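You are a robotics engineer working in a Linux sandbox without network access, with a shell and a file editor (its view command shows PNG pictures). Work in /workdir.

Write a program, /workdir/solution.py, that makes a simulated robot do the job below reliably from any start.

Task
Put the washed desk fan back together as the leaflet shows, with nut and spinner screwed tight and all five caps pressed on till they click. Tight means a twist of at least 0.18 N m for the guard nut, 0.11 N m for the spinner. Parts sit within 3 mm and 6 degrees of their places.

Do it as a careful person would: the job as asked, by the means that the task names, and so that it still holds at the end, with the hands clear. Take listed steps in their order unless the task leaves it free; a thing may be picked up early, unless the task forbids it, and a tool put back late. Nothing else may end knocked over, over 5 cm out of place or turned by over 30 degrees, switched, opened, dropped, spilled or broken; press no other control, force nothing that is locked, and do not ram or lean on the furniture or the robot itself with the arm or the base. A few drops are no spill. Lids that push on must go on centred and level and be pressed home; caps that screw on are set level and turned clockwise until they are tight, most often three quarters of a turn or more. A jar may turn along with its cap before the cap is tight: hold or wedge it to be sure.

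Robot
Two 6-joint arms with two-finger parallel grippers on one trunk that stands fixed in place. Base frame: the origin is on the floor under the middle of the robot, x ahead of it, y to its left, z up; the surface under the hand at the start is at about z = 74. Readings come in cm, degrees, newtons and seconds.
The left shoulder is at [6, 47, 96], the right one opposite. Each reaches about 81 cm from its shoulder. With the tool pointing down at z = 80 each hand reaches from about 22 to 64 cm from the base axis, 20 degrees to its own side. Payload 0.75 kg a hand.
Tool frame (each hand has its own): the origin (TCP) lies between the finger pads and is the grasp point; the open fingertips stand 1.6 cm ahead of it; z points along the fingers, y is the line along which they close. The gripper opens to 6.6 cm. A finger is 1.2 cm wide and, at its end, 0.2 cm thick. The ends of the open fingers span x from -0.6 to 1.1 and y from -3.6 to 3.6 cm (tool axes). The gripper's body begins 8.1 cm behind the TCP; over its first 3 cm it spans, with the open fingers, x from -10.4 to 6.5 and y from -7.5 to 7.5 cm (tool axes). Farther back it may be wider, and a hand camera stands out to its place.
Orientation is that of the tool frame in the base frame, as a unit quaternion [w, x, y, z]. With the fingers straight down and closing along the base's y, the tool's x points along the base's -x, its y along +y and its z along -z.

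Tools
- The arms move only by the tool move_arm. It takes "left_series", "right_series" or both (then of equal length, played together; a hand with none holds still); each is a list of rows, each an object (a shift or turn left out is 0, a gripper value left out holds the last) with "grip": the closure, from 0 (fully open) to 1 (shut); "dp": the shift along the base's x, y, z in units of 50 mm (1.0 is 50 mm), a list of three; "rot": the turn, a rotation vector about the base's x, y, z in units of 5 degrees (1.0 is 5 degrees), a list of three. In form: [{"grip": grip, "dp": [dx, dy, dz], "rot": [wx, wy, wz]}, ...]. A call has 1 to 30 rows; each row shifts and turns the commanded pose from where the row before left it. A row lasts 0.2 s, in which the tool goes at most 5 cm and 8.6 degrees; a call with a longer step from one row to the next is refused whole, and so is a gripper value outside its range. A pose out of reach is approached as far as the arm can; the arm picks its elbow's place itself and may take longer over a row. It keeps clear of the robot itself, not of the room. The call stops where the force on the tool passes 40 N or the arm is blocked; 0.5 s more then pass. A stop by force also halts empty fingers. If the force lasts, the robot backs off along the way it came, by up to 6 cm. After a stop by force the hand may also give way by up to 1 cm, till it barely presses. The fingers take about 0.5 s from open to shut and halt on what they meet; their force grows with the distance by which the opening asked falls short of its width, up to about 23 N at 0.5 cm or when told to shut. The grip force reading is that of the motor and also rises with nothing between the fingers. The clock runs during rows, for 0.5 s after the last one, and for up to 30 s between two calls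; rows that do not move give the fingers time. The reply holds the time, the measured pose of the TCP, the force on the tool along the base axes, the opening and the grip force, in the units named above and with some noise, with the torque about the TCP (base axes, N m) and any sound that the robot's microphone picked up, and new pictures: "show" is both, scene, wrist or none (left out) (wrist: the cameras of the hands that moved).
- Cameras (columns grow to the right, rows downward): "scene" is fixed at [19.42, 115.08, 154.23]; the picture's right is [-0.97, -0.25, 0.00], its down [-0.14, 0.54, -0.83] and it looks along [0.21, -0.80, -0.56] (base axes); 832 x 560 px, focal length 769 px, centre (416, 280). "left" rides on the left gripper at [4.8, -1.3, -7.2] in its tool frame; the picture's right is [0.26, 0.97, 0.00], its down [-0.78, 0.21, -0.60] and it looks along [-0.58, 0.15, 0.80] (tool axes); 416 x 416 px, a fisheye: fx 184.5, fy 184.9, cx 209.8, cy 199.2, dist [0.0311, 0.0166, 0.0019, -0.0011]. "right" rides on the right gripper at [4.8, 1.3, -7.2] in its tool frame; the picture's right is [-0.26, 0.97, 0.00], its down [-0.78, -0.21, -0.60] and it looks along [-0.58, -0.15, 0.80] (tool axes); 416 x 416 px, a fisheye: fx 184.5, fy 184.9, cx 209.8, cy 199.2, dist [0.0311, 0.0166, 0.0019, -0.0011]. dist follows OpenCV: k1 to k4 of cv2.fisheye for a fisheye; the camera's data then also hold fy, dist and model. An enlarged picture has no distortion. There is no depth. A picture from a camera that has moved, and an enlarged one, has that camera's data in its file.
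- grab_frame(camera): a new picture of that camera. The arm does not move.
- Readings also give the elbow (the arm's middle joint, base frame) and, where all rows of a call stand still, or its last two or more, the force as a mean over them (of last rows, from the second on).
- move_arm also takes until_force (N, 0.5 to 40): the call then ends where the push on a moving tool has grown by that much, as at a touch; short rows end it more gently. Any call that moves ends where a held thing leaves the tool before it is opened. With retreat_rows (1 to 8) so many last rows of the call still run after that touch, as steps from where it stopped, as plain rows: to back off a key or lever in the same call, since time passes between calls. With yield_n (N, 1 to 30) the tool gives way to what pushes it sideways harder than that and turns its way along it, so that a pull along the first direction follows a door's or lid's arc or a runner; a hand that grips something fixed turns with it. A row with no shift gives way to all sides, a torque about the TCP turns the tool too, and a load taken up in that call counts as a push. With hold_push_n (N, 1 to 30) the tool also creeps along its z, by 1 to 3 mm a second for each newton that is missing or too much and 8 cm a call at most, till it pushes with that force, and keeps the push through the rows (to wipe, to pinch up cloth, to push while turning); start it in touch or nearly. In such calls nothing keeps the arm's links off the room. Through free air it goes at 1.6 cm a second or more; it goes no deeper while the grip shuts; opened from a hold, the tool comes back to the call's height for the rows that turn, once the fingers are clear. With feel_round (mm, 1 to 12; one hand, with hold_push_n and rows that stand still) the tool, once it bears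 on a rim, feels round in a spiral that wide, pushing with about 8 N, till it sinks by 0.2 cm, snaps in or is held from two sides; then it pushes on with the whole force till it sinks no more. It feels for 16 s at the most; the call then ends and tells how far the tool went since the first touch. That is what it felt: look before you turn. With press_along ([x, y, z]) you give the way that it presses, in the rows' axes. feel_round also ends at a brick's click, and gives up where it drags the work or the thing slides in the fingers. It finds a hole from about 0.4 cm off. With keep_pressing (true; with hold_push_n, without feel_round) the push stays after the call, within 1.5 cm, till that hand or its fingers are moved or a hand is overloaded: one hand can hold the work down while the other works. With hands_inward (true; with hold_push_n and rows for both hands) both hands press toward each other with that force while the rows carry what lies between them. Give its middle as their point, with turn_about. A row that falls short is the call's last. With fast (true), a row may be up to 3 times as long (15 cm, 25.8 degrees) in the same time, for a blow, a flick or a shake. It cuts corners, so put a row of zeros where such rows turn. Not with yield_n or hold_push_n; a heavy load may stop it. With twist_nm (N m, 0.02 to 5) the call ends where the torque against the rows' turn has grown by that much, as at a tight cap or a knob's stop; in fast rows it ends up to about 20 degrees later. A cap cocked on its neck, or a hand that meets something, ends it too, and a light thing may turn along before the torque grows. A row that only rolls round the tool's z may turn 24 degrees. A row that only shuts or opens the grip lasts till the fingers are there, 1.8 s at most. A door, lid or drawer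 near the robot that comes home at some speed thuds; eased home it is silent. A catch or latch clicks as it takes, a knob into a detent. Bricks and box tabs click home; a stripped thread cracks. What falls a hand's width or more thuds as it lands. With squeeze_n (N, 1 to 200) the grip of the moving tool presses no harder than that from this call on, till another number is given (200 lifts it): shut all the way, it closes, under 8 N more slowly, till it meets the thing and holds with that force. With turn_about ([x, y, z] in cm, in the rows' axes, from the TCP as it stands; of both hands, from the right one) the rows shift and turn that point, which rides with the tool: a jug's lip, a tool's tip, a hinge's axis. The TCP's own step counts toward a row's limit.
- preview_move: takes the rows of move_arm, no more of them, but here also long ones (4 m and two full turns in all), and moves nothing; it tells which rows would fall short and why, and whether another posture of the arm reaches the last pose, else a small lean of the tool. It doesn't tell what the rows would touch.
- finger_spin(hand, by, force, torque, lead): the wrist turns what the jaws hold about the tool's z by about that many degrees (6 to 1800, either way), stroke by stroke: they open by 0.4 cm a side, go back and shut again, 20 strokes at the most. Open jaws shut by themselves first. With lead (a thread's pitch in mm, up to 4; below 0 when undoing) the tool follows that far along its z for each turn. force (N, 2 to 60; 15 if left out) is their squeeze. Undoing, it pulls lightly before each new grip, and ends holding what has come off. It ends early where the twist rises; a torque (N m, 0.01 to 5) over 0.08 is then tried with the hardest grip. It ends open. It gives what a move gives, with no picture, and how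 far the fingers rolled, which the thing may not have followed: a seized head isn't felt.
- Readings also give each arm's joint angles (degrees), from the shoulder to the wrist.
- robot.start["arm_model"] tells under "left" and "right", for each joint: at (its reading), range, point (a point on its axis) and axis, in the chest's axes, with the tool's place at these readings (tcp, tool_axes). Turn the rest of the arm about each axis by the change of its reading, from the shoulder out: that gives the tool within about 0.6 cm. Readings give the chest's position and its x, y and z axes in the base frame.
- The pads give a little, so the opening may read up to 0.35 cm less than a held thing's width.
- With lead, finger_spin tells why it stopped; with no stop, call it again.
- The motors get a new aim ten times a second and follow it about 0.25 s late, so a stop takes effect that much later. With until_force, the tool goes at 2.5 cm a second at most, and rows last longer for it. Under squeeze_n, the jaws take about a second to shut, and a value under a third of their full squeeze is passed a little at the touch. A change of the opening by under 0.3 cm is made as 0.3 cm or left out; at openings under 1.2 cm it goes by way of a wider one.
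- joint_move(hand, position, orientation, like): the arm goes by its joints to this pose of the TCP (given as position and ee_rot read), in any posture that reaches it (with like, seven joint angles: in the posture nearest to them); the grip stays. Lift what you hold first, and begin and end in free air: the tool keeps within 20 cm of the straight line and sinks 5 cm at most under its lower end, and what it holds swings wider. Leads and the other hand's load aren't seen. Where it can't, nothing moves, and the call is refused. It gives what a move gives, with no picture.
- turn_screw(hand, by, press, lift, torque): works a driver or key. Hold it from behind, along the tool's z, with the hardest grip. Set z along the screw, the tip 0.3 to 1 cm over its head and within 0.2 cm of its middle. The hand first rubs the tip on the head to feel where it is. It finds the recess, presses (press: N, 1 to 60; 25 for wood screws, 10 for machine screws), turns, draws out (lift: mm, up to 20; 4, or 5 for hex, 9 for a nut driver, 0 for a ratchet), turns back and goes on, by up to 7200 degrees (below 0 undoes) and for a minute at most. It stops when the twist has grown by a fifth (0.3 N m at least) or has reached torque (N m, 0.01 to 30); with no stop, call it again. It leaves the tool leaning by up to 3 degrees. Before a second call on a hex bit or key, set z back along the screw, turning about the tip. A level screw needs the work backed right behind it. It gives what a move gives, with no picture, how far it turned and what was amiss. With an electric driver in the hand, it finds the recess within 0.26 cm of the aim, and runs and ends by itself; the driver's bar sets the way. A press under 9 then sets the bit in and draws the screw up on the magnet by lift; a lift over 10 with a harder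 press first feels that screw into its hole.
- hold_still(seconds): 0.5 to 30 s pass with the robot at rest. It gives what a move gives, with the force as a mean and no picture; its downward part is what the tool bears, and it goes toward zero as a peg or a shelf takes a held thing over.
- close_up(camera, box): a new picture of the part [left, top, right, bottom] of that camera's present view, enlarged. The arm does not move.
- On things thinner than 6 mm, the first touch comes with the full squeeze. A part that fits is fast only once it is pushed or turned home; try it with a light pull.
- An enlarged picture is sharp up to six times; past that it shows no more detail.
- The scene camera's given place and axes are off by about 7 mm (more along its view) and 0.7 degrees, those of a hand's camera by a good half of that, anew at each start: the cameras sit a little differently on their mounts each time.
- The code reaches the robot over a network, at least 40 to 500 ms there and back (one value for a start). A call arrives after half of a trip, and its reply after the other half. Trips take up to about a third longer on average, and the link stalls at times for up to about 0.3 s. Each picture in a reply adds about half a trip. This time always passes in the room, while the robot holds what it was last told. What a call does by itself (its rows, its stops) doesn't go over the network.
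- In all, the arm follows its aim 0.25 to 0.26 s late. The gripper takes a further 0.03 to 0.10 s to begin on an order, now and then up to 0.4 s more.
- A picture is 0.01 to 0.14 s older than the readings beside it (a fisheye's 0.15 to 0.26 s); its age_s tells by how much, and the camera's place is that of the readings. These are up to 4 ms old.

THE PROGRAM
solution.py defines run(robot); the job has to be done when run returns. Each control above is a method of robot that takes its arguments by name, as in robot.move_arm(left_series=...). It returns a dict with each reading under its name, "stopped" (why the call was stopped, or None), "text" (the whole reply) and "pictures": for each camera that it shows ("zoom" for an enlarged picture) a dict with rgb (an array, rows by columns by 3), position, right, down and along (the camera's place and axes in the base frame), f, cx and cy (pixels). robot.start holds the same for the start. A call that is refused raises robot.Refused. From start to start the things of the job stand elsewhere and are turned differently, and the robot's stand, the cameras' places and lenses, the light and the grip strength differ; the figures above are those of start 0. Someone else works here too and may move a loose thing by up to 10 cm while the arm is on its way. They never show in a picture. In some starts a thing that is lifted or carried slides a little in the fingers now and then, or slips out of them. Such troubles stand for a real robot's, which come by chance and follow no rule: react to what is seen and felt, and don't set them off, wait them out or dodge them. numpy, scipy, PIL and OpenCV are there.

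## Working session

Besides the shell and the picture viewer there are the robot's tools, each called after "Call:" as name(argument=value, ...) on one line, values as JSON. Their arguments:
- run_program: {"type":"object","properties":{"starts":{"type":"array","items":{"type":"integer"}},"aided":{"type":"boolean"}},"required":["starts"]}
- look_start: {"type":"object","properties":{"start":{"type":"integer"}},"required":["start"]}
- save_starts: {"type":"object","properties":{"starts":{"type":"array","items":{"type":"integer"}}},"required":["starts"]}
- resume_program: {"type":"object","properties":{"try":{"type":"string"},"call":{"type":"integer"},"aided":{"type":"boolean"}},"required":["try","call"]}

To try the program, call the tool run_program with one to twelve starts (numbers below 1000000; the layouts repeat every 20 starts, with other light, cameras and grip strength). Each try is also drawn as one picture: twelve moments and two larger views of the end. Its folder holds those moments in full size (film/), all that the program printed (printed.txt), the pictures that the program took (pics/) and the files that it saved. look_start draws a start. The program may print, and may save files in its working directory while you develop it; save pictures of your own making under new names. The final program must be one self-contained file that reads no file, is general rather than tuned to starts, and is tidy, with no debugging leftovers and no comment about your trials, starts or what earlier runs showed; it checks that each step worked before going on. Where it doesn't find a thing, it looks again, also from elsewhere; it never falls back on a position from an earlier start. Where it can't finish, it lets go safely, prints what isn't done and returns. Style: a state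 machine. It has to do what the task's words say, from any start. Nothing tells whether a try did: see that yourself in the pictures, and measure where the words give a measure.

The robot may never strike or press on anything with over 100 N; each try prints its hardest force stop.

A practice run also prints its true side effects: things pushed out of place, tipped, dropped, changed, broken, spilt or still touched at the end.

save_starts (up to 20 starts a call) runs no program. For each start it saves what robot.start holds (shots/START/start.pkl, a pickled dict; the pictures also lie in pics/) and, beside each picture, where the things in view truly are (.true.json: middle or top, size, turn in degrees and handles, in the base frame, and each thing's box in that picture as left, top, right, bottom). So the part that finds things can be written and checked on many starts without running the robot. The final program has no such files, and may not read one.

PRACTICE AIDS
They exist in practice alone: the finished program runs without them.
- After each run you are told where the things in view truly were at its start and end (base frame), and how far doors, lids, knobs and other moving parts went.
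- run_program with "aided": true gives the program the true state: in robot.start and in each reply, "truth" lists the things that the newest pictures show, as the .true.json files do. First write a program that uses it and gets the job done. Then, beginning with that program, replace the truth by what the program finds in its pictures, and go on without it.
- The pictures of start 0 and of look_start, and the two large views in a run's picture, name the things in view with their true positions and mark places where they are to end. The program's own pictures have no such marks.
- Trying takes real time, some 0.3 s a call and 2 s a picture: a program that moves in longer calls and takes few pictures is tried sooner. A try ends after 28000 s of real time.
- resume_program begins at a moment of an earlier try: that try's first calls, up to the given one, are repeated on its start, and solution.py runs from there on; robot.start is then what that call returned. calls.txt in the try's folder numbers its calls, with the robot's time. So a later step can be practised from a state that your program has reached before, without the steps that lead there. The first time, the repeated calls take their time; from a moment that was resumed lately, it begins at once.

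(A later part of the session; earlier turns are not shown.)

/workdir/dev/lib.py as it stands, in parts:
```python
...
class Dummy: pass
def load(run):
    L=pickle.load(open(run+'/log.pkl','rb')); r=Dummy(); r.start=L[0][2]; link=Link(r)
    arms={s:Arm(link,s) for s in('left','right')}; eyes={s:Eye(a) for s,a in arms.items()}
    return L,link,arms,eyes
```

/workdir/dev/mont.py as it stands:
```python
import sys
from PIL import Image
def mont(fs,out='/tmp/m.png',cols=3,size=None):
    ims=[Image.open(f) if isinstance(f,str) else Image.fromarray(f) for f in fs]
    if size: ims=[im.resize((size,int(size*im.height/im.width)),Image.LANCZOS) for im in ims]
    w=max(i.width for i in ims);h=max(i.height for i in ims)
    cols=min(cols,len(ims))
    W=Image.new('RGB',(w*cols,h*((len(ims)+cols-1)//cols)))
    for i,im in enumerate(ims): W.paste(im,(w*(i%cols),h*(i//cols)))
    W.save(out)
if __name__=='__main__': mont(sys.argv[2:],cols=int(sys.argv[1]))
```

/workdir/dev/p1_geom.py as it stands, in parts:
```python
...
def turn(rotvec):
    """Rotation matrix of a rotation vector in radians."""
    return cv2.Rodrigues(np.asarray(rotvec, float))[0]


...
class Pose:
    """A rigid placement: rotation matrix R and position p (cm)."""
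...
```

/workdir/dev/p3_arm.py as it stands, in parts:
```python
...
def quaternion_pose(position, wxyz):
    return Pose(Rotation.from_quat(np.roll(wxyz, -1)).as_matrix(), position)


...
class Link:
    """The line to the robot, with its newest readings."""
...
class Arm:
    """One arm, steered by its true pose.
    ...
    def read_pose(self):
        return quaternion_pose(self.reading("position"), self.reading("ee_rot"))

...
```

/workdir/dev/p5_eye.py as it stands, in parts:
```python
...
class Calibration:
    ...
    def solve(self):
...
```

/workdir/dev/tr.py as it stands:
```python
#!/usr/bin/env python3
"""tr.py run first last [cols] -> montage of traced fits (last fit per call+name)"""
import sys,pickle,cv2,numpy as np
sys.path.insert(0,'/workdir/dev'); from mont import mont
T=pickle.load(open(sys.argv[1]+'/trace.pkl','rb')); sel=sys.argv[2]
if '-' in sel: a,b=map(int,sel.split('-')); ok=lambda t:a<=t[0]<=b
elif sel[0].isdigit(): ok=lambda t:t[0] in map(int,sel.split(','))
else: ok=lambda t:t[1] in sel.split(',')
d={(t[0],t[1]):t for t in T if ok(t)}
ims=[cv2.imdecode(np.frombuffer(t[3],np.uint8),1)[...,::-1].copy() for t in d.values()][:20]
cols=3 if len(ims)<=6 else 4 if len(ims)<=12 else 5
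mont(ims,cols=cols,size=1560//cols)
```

```bash
cd /workdir; head -75 runs/015_start25/printed.txt | cut -c1-170; grep -n "down\|truth guard nut\|settle" runs/012_start25/printed.txt | head -30 | cut -c1-150; python3 dev/tr.py runs/015_start25 80-152
```

```text
[54] === state bring_fan 0 t 108.5
[56]    plan fan lean 34.0 strain [1.72 0.91] stretch [51.42 45.09] [array([-14.,  33.,  24.]), array([  9.,  23., -14.])]
[60]      fit motor 0.81 691 [47.67  1.03 73.92] d [-0.01  0.09  0.05] tilt 0.2 yaw -96.42
[61]       settle [0.05 0.01 0.06] 0.25 0.06
[62]    grip fan 2.8 21.2
[64] carry [36.38 -0.   73.87] [36.   -0.25 73.86] [11.5, -10.6, -5.5] 2.8
[64]    truth fan motor [36.2, -0.1, 82.0] -119.0 0 [74.0, 90.0]
[69]      fit motor 0.78 693 [36.2  -0.05 73.91] d [-0.01 -0.02  0.01] tilt 0.27 yaw -119.85
[69]    truth fan motor [36.1, -0.2, 82.0] -120.0 0 [74.0, 90.0]
[69] === state find 0 t 139.3
[73]      fit rear_guard 0.95 792 [57.93 23.15 74.42] d [-0.32  0.15  0.06] tilt 0.17 yaw -0.46
[73]      fit rear_guard 0.92 1583 [57.93 23.17 74.44] d [-0.    0.02  0.02] tilt 0.02 yaw -0.46
[73]      fit rear_guard 0.92 1583 [57.93 23.17 74.44] d [-0.  0.  0.] tilt 0.02 yaw -0.46
[73] === state take 0 t 145.5
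[73]    plan rear guard lean 0.0 strain [1.33 1.2 ] stretch [51.96 51.74] [array([ 0., 62., 36.]), array([ 0., 72., 40.])]
[77]      fit rear_guard 0.9 1049 [57.89 23.18 74.44] d [-0.04  0.01  0.01] tilt 0.12 yaw 89.63
[78]       settle [ 0.04  0.14 -0.04] 0.13 0.13
[79]       settle [-0.02  0.   -0.03] 0.3 0.3
[80]    grip rear guard 0.44 21.3
[83]      fit rear_guard 0.86 886 [57.37 23.18 76.63] d [-0.48 -0.   -0.36] tilt 2.57 yaw 86.9
[83] === state carry 0 t 163.4
[88]      fit motor 0.66 203 [36.16 -0.11 73.88] d [-0.03 -0.02 -0.03] tilt 0.27 yaw -119.85
[88]      fit motor 0.64 203 [36.16 -0.11 73.88] d [-0.02 -0.02 -0.03] tilt 0.34 yaw -119.86
[88]      fit motor 0.64 203 [36.16 -0.11 73.88] d [ 0. -0. -0.] tilt 0.35 yaw -119.86
[90]      fit motor 0.63 203 [36.15 -0.11 73.87] d [ 0.03  0.01 -0.  ] tilt 0.07 yaw -119.85
[90]      fit motor 0.64 202 [36.16 -0.11 73.87] d [ 0.04  0.01 -0.01] tilt 0.24 yaw -119.86
[90]      fit motor 0.63 202 [36.16 -0.11 73.87] d [0. 0. 0.] tilt 0.26 yaw -119.86
[92]      fit rear_guard 0.87 887 [26.4  -6.28 91.15] d [ 0.01  0.04 -0.07] tilt 0.64 yaw 60.09
[92]    truth fan motor [36.1, -0.2, 82.0] -120.0 0 [74.0, 90.0]
[93] === state insert 0 t 178.8
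[96]      fit rear_guard 0.86 891 [36.23 -0.21 85.77] d [ 0.    0.01 -0.03] tilt 0.25 yaw 60.25
[97]       settle [-0.03  0.05 -0.04] -0.03 0.23
[98]       settle [ 0.06 -0.08  0.01] -0.03 0.18
[99]       settle [ 0.06 -0.08  0.02] -0.03 0.19
[100]       settle [ 0.06 -0.08  0.03] -0.03 0.2
[101]       settle [ 0.06 -0.08  0.04] -0.03 0.2
[104]      fit rear_guard 0.85 891 [36.2  -0.19 84.49] d [-0.    0.01 -0.04] tilt 0.1 yaw 60.11
[104]    truth fan motor [36.1, -0.2, 82.0] -120.0 0 [74.0, 90.0]
[104]    truth rear guard [36.2, -0.2, 87.0] -120.0 0 [84.5, 89.6]
[105]       lower [-0.03  0.11  0.3 ] 0.1 [-8.0, 8.6, -4.0]
[106]       lower [0.05 0.03 0.18] 0.12 [0.7, 1.1, 0.2]
[107]       lower [-0.02  0.08  0.08] 0.01 [-8.7, 11.1, -2.0]
[108]       lower [-0.02  0.07  0.07] 0.0 [-7.7, 9.8, -0.9]
[109]       lower [-0.02  0.05  0.08] -0.01 [-8.0, 9.9, -2.6]
[109]    depth 0.32
[111]      fit rear_guard 0.84 887 [36.11 -0.1  83.94] d [-0.01 -0.03  0.09] tilt 0.42 yaw 60.08
[111]    truth rear guard [36.1, -0.2, 86.5] -120.0 0 [83.9, 89.1]
[112]       lower [-0.01  0.    0.15] -0.07 [-8.0, 9.4, -2.7]
[113]       lower [-0.06  0.03  0.16] -0.19 [-6.5, 7.5, -0.5]
[115]      fit rear_guard 0.84 882 [36.07 -0.09 83.95] d [-0.01 -0.01  0.02] tilt 0.5 yaw 59.91
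[115]    truth fan motor [36.1, -0.2, 82.0] -120.0 0 [74.0, 90.0]
[115]    truth rear guard [36.2, -0.2, 86.5] -120.0 0 [83.9, 89.1]
[117] === state check 0 t 208.4
[119]      fit rear_guard 0.88 1031 [36.14 -0.19 83.89] d [-0.01 -0.07  0.02] tilt 0.12 yaw 59.95
[119] check rear guard [-0.01 -0.07  0.02] 0.12
[119]    truth fan motor [36.1, -0.2, 82.0] -120.0 0 [74.0, 90.0]
[119]    truth rear guard [36.1, -0.3, 86.5] -120.0 0 [84.0, 89.0]
[119] === state find 1 t 208.4
[124]      fit nut 0.78 304 [42.79 16.8  74.4 ] d [ 0.04 -0.45  0.04] tilt 0.21 yaw -0.0
[124]      fit nut 0.69 153 [42.77 16.83 74.5 ] d [-0.02  0.04  0.11] tilt 0.39 yaw -0.0
[124] === state take 1 t 215.6
[124]    plan guard nut lean 18.0 strain [0.2  0.31] stretch [41.44 50.67] [array([-0., 24., -0.]), array([-0., 49., -0.])]
[128]      fit nut 0.68 194 [42.74 16.93 74.52] d [-0.03  0.09  0.02] tilt 0.05 yaw -39.34
[128]      fit nut 0.67 194 [42.75 16.93 74.51] d [-0.02  0.09  0.01] tilt 0.2 yaw -39.34
[128]      fit nut 0.67 194 [42.75 16.93 74.51] d [ 0. -0. -0.] tilt 0.22 yaw -39.34
[129]       settle [ 0.07 -0.04  0.02] -0.16 0.1
[130]       settle [0.02 0.   0.01] -0.16 0.33
[131]    grip guard nut 5.04 21.0
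[133]      fit nut 0.72 172 [42.88 16.75 77.51] d [ 0.04 -0.02  0.01] tilt 0.26 yaw -39.34
[133] === state carry 1 t 233.5
[138]      fit outline 0.76 702 [36.16 -0.12 73.91] d [ 0.02 -0.    0.04] tilt 0.13 yaw -120.05
[139]      fit neck 0.65 68 [36.07  0.01 73.9 ] d [-0.08  0.16 -0.01] tilt 0.06 yaw -120.05
[139]      fit neck 0.7 68 [36.12 -0.   73.9 ] d [-0.03  0.15 -0.01] tilt 0.28 yaw -120.05
[139]      fit neck 0.7 68 [36.12 -0.   73.9 ] d [ 0.01 -0.   -0.  ] tilt 0.31 yaw -120.05
[140]      fit nut 0.77 170 [35.97  0.02 91.13] d [-0.01  0.01  0.02] tilt 0.5 yaw -57.36
6:[130]       settle [ 0.06 -0.07  0.08] -0.06 0.07
7:[131]       settle [0.01 0.07 0.09] -0.2 0.31
8:[132]       settle [-0.01  0.09  0.08] 0.21 0.4
9:[133]       settle [0.   0.05 0.09] 0.3 0.26
15:[143]       settle [0.08 0.04 0.13] 0.12 0.23
16:[144]       settle [-0.1   0.12 -0.05] 0.27 0.36
17:[145]       settle [-0.05  0.    0.01] 0.26 0.26
18:[146]       settle [-0.04 -0.01  0.02] 0.26 0.28
22:[148]    truth guard nut [36.2, -1.5, 87.0] -79.0 0 [86.3, 87.7]
23:[149] down [-0.06  0.11  1.85] [-7.0, 11.8, -1.3]
24:[149]    truth guard nut [36.2, -1.4, 86.7] -79.0 0 [86.0, 87.4]
25:[150] down [-0.09  0.11  1.58] [2.4, -2.4, 0.7]
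26:[150]    truth guard nut [36.2, -1.4, 86.5] -79.0 0 [85.8, 87.2]
27:[151] down [-0.09  0.05  1.28] [4.7, -8.1, 1.4]
28:[151]    truth guard nut [36.2, -1.5, 86.2] -79.0 0 [85.5, 86.9]
29:[152] down [-0.14  0.06  1.08] [2.4, -2.5, 1.2]
30:[152]    truth guard nut [36.2, -1.5, 85.9] -79.0 1 [85.2, 86.7]
31:[153] down [-0.08 -0.02  1.05] [2.4, -3.6, 1.5]
32:[153]    truth guard nut [36.2, -1.6, 86.0] -78.0 1 [85.2, 86.7]
33:[154] down [-0.11  0.    0.89] [-7.1, 10.6, -4.4]
34:[154]    truth guard nut [36.1, -1.5, 85.8] -77.0 0 [85.1, 86.4]
35:[155] down [-0.08 -0.03  0.88] [-3.4, 5.4, -1.2]
36:[155]    truth guard nut [36.2, -1.6, 85.8] -77.0 0 [85.1, 86.4]
37:[156] down [-0.07 -0.04  0.88] [-2.3, 6.0, 0.3]
38:[156]    truth guard nut [36.2, -1.6, 85.8] -77.0 0 [85.1, 86.5]
44:[159]    truth guard nut [36.1, -1.5, 85.7] -135.0 0 [85.1, 86.4]
47:[164]       settle [-0.05  0.04  0.16] -0.1 0.23
48:[165]       settle [-0.01 -0.07  0.12] -0.09 0.16
49:[166]       settle [ 0.04  0.07 -0.21] -0.16 0.56
50:[167]       settle [-0.01 -0.11 -0.16] -0.07 0.03
```

View /tmp/m.png

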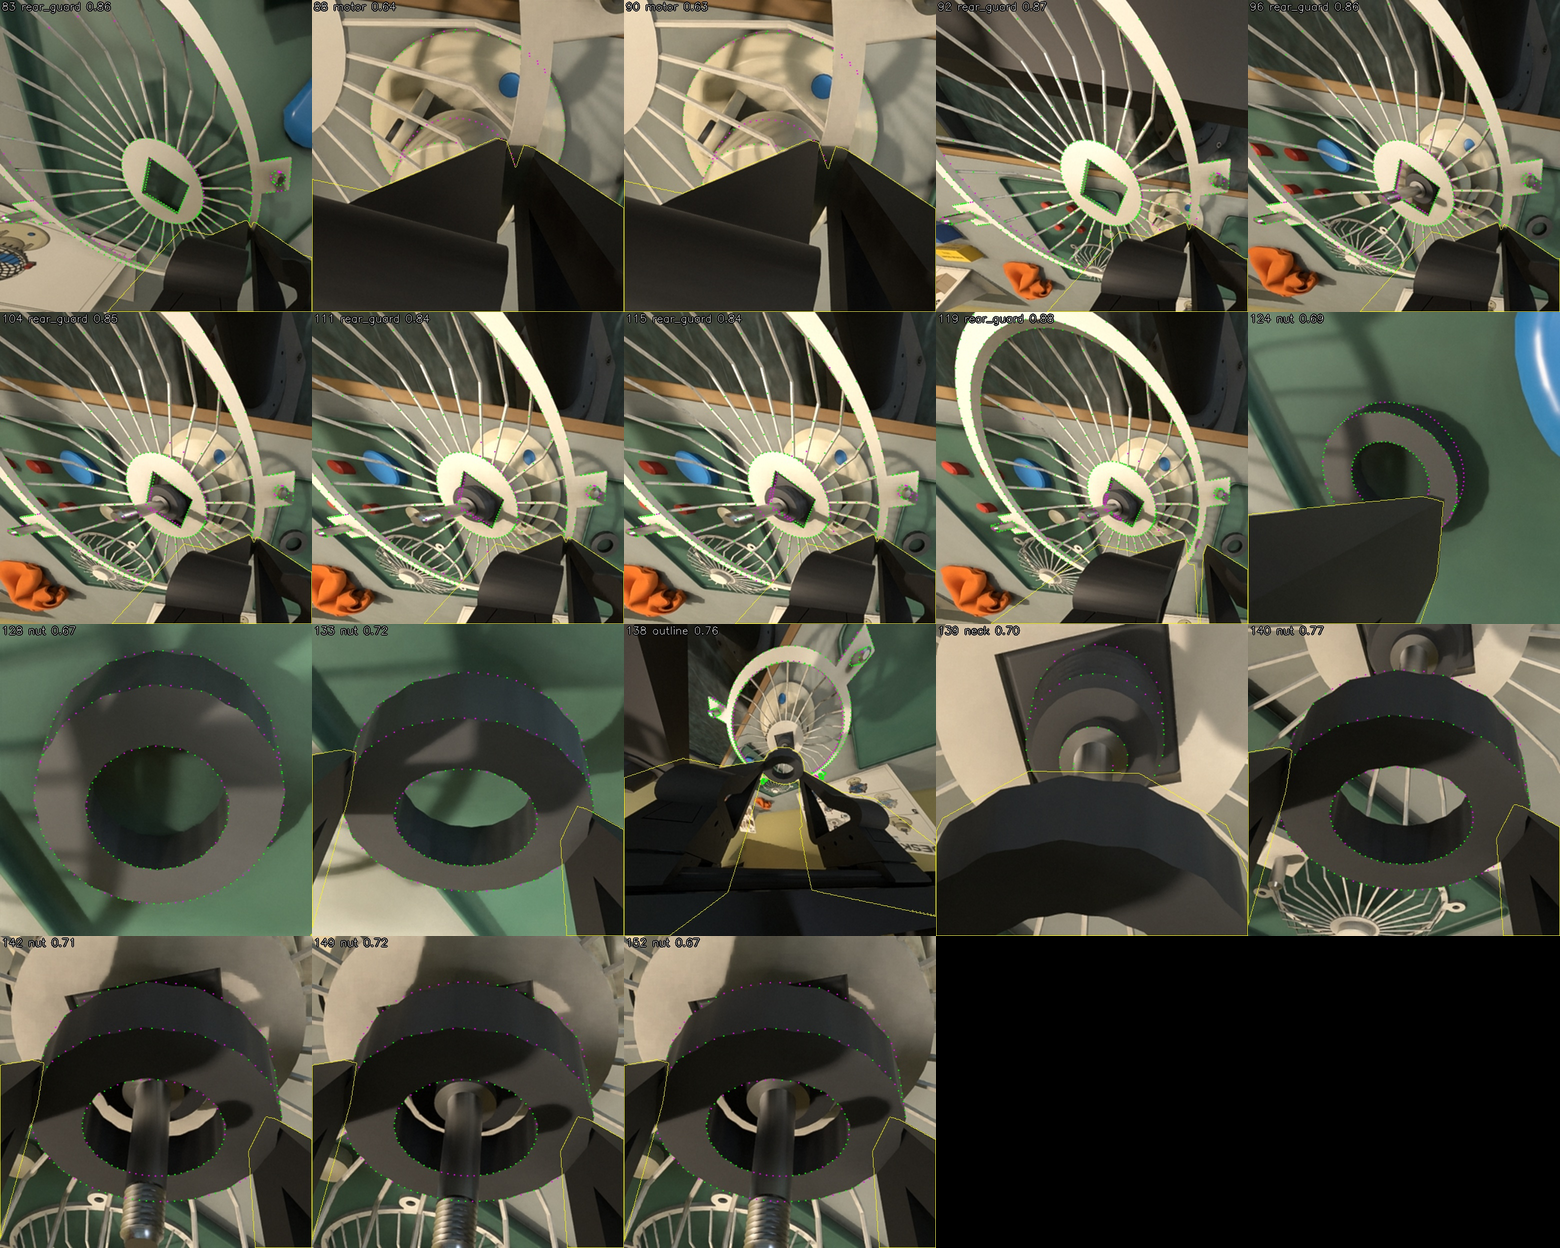

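```bash
cd /workdir; cat > dev/nud.py <<'E'
exec(open('/workdir/dev/lib.py').read())
def chain_logs(runs):
    out=[]
    for run,upto in runs:
        L=pickle.load(open('/workdir/runs/'+run+'/log.pkl','rb'))
        out+=L[(1 if out else 0):]; out=out[:upto+1]
    return out
def moves(L):
    r0=Dummy(); r0.start=L[0][2]; link=Link(r0); arms={s:Arm(link,s) for s in('left','right')}
    for i,(n,k,r) in enumerate(L):
        q0={s:a.q for s,a in arms.items()}; link.readings.update(r)
        if n=='joint_move': arms[k['hand']].aim=quaternion_pose(k['position'],k['orientation'])
        if n!='move_arm': continue
        for s,a in arms.items():
            if s+'_series' not in k: continue
            aims=[a.aim]
            for row in k[s+'_series']:
                aims.append(Pose(turn(np.radians(5*np.array(row.get('rot',[0,0,0.]))))@aims[-1].R,aims[-1].p+5*np.array(row.get('dp',[0,0,0.]))))
            a.aim=a.read_pose() if r['stopped'] else aims[-1]
            yield i,a,q0[s],a.q,aims,k
if __name__=='__main__':
  for L in (chain_logs([('014_start25',54),('015_start25',999)]),chain_logs([('011_start25',122),('012_start25',170)])):
    for i,a,q0,q1,aims,k in moves(L):
        if len(aims)==6 and i>55:
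            c=[a.chain.solve(x,q0)-q0 for x in aims]
            print(i,' | '.join('%5.2f %5.2f %5.2f %5.2f > %5.2f'%(c[0][j],c[1][j],c[2][j],c[5][j],(q1-q0)[j]) for j in (1,3,4)),'| w,e',(q1-q0)[[0,2]])
E
python3 dev/nud.py
```

```text
79 -0.48 -0.69 -0.69 -0.69 > -0.02 |  0.12  0.20  0.69  0.59 >  0.41 |  0.41  0.24  0.21  0.24 >  0.02 | w,e [0.03 0.02]
86 -0.76 -0.14  0.17 -0.31 >  0.06 |  0.00 -0.06 -0.22 -0.13 > -0.29 |  0.50  0.39 -0.48 -0.36 > -0.90 | w,e [0.02 0.98]
98 -0.69 -0.82 -0.82 -0.82 > -0.00 | -0.02  0.06  0.11  0.07 >  0.01 |  0.13  0.12 -0.03  0.09 > -0.32 | w,e [ 0.02 -0.03]
99 -0.82 -0.82 -0.82 -0.82 > -0.01 |  0.06 -0.02 -0.06 -0.03 >  0.00 |  0.41  0.39  0.64  0.52 >  0.00 | w,e [-0. -0.]
100 -0.81 -0.82 -0.82 -0.82 > -0.01 | -0.03 -0.02 -0.06 -0.03 >  0.00 |  0.52  0.39  0.64  0.53 >  0.00 | w,e [-0. -0.]
101 -0.81 -0.82 -0.82 -0.82 > -0.01 | -0.03 -0.02 -0.07 -0.03 >  0.00 |  0.52  0.39  0.65  0.53 >  0.00 | w,e [-0. -0.]
102 -0.81 -0.82 -0.82 -0.82 > -0.02 | -0.03 -0.02 -0.07 -0.03 > -0.00 |  0.52  0.39  0.65  0.53 > -0.02 | w,e [0.   0.02]
105 -0.80 -0.29  0.10 -0.36 >  0.44 | -0.03  0.01  0.01  0.01 > -0.10 |  0.55  0.39  0.51  0.40 >  0.42 | w,e [ 0.   -0.11]
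106 -0.81 -0.29  0.10 -0.36 >  0.17 |  0.11  0.09  0.23  0.17 > -0.00 | -0.02  0.12 -0.26 -0.14 > -0.31 | w,e [-0.01 -0.03]
107 -0.53 -0.29  0.08 -0.38 >  0.13 |  0.17  0.09  0.24  0.17 >  0.00 |  0.17  0.12 -0.00  0.12 >  0.21 | w,e [ 0.   -0.07]
108 -0.51 -0.29 -0.03 -0.49 >  0.02 |  0.17  0.09  0.22  0.16 >  0.00 | -0.09  0.12 -0.14 -0.02 > -0.01 | w,e [ 0.01 -0.01]
109 -0.51 -0.29 -0.04 -0.50 >  0.02 |  0.15  0.09  0.20  0.14 >  0.00 | -0.01  0.12 -0.12 -0.00 >  0.03 | w,e [ 0.01 -0.06]
112 -0.52 -0.29  0.07 -0.40 >  0.05 |  0.13  0.01  0.00  0.01 >  0.00 | -0.03  0.12 -0.09  0.03 > -0.02 | w,e [-0.   -0.05]
113 -0.45 -0.29  0.05 -0.42 >  0.02 |  0.01  0.01  0.00  0.01 >  0.00 |  0.05  0.12 -0.01  0.10 >  0.21 | w,e [ 0.01 -0.08]
130 -0.61 -0.71 -0.71 -0.71 >  0.01 |  0.12  0.06  0.17  0.14 >  0.00 | -0.15  0.20  0.48  0.32 >  0.32 | w,e [ 0.   -0.06]
136 -0.77 -0.41  0.08 -0.44 >  0.27 |  0.22  0.15  0.38  0.34 >  0.20 |  0.04 -0.20 -1.45 -1.30 > -0.86 | w,e [-0.2   1.33]
143 -0.81 -1.13 -1.18 -1.06 > -0.04 |  0.33  0.25  0.40  0.35 >  0.00 |  0.22 -0.14 -0.85 -0.70 > -0.58 | w,e [0.   0.41]
144 -1.02 -0.99 -0.99 -0.99 >  0.03 |  0.35  0.32  0.48  0.42 >  0.00 | -0.12 -0.18 -0.29 -0.14 > -0.33 | w,e [ 0.01 -0.03]
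145 -1.02 -0.40 -0.15 -0.67 > -0.02 |  0.42  0.32  0.45  0.39 >  0.10 |  0.19  0.17  0.46  0.31 >  0.37 | w,e [-0.    0.09]
146 -0.65 -0.99 -0.99 -0.99 >  0.03 |  0.29  0.28  0.33  0.29 >  0.00 | -0.06 -0.18 -0.41 -0.26 > -0.28 | w,e [ 0.01 -0.09]
147 -1.02 -0.99 -0.99 -0.99 > -0.07 |  0.29  0.26  0.28  0.27 >  0.10 |  0.02  0.17  0.41  0.26 > -0.10 | w,e [-0.    0.11]
148 -0.92 -0.40 -0.16 -0.68 > -0.01 |  0.17  0.18  0.09  0.15 >  0.00 |  0.36  0.17  0.33  0.18 >  0.45 | w,e [0.01 0.07]
150 -0.67 -0.40  0.01 -0.51 >  0.16 |  0.14  0.18  0.03  0.09 > -0.21 | -0.27 -0.18 -0.76 -0.60 > -0.90 | w,e [-0.02 -0.02]
151 -0.67 -0.40  0.00 -0.51 > -0.01 |  0.29  0.32  0.46  0.40 >  0.10 |  0.30  0.17  0.53  0.38 >  0.35 | w,e [-0.01  0.03]
68 -3.17 -2.65 -3.03 -2.44 > -0.08 |  0.36  0.32  1.21  1.09 >  0.89 | -0.12 -0.61 -1.48 -1.34 > -1.00 | w,e [-0.03  0.31]
77 -0.76 -0.37  0.36 -0.21 >  0.66 | -0.02  0.09  0.13  0.08 >  0.10 |  0.00 -0.30 -2.53 -2.40 > -2.14 | w,e [-0.    1.58]
88 -0.69 -0.42 -0.13 -0.60 >  0.29 | -0.22  0.15  0.35  0.20 >  0.21 |  0.42  0.21  0.47  0.40 >  0.35 | w,e [ 0.02 -0.07]
99 -0.99 -1.14 -1.14 -1.14 > -0.01 | -0.11 -0.19 -0.37 -0.22 > -0.20 |  0.37  0.44  0.65  0.58 >  0.28 | w,e [-0.   -0.04]
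103 -0.91 -0.56 -0.18 -0.69 >  0.26 | -0.08 -0.23 -0.39 -0.26 > -0.21 |  0.26  0.42  0.55  0.47 >  0.06 | w,e [-0.03 -0.01]
104 -0.95 -1.14 -1.13 -1.13 > -0.01 | -0.04  0.08  0.29  0.15 >  0.00 |  0.41  0.39  0.46  0.40 >  0.10 | w,e [ 0.01 -0.01]
105 -1.13 -1.13 -1.13 -1.13 > -0.01 |  0.15  0.08  0.27  0.13 >  0.00 |  0.30  0.28  0.23  0.28 > -0.02 | w,e [ 0.   -0.03]
106 -1.13 -1.13 -1.13 -1.13 > -0.02 |  0.13  0.08  0.26  0.13 >  0.00 |  0.29  0.36  0.40  0.37 >  0.01 | w,e [-0. -0.]
107 -1.11 -1.13 -1.13 -1.13 >  0.02 |  0.13  0.08  0.26  0.13 >  0.01 |  0.36  0.37  0.41  0.37 >  0.02 | w,e [ 0.02 -0.07]
112 -1.15 -0.55 -0.21 -0.72 >  0.35 |  0.12  0.08  0.22  0.09 >  0.29 |  0.35  0.26  0.20  0.26 > -0.03 | w,e [-0.02 -0.01]
113 -1.07 -0.55 -0.21 -0.72 >  0.04 | -0.21 -0.23 -0.39 -0.25 > -0.10 |  0.29  0.24  0.05  0.13 > -0.18 | w,e [ 0.01 -0.01]
114 -0.76 -0.56 -0.21 -0.72 >  0.04 | -0.16 -0.23 -0.33 -0.19 > -0.09 |  0.31  0.34  0.34  0.34 > -0.32 | w,e [0.02 0.19]
115 -0.76 -0.56 -0.21 -0.72 >  0.05 | -0.10 -0.23 -0.34 -0.21 > -0.31 |  0.66  0.38  0.43  0.38 > -0.08 | w,e [0.08 0.2 ]
116 -0.77 -0.55 -0.21 -0.72 >  0.03 |  0.10  0.08  0.19  0.06 > -0.01 |  0.46  0.24  0.02  0.10 > -0.08 | w,e [0.08 0.05]
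131 -1.07 -1.19 -1.19 -1.19 > -0.07 | -0.07 -0.23 -0.35 -0.22 > -0.40 |  0.03  0.18  0.47  0.38 >  0.34 | w,e [-0.01  0.04]
132 -1.12 -0.67 -0.44 -0.89 >  0.01 |  0.19  0.08  0.44  0.30 > -0.00 |  0.04 -0.03 -0.26 -0.16 >  0.09 | w,e [-0.   -0.01]
133 -0.90 -1.18 -1.19 -1.19 > -0.02 |  0.31  0.08  0.45  0.32 >  0.20 | -0.26 -0.03 -0.24 -0.15 > -0.09 | w,e [-0.01  0.01]
144 -0.91 -0.61 -0.32 -0.88 >  0.11 |  0.09  0.18  0.48  0.37 >  0.39 |  0.31  0.07 -0.01  0.07 >  0.27 | w,e [-0.01  0.07]
145 -0.98 -1.24 -1.25 -1.25 > -0.03 | -0.02 -0.07 -0.19 -0.08 > -0.09 | -0.20  0.07 -0.36 -0.28 > -0.30 | w,e [ 0.04 -0.01]
146 -1.22 -1.25 -1.25 -1.25 >  0.00 |  0.01 -0.07 -0.22 -0.11 > -0.00 |  0.02  0.07 -0.02  0.06 > -0.01 | w,e [-0.   -0.02]
164 -0.89 -0.55 -0.15 -0.71 >  0.20 | -0.22 -0.18 -0.46 -0.34 > -0.42 | -0.45 -0.14 -1.09 -1.06 > -0.63 | w,e [0.14 0.46]
165 -0.92 -0.53 -0.21 -0.77 >  0.05 |  0.08 -0.09 -0.23 -0.12 >  0.03 | -0.42 -0.29 -0.55 -0.49 > -0.40 | w,e [-0.    0.03]
166 -0.82 -0.54 -0.25 -0.81 >  0.40 | -0.15 -0.09 -0.27 -0.15 > -0.30 | -0.09 -0.15 -0.03 -0.09 >  0.28 | w,e [-0.01 -0.12]
167 -1.22 -1.83 -2.21 -1.64 > -0.07 |  0.15  0.17  0.41  0.29 >  0.40 | -0.37 -0.26 -0.31 -0.27 > -0.44 | w,e [-0.    0.04]
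168 -1.57 -1.83 -2.15 -1.58 > -0.04 | -0.11 -0.09 -0.31 -0.20 > -0.00 |  0.16 -0.15  0.21  0.15 >  0.12 | w,e [-0.01  0.01]
169 -1.54 -1.83 -2.12 -1.55 > -0.02 | -0.20 -0.09 -0.29 -0.17 >  0.00 |  0.03 -0.15  0.08  0.02 >  0.04 | w,e [ 0.01 -0.03]
```

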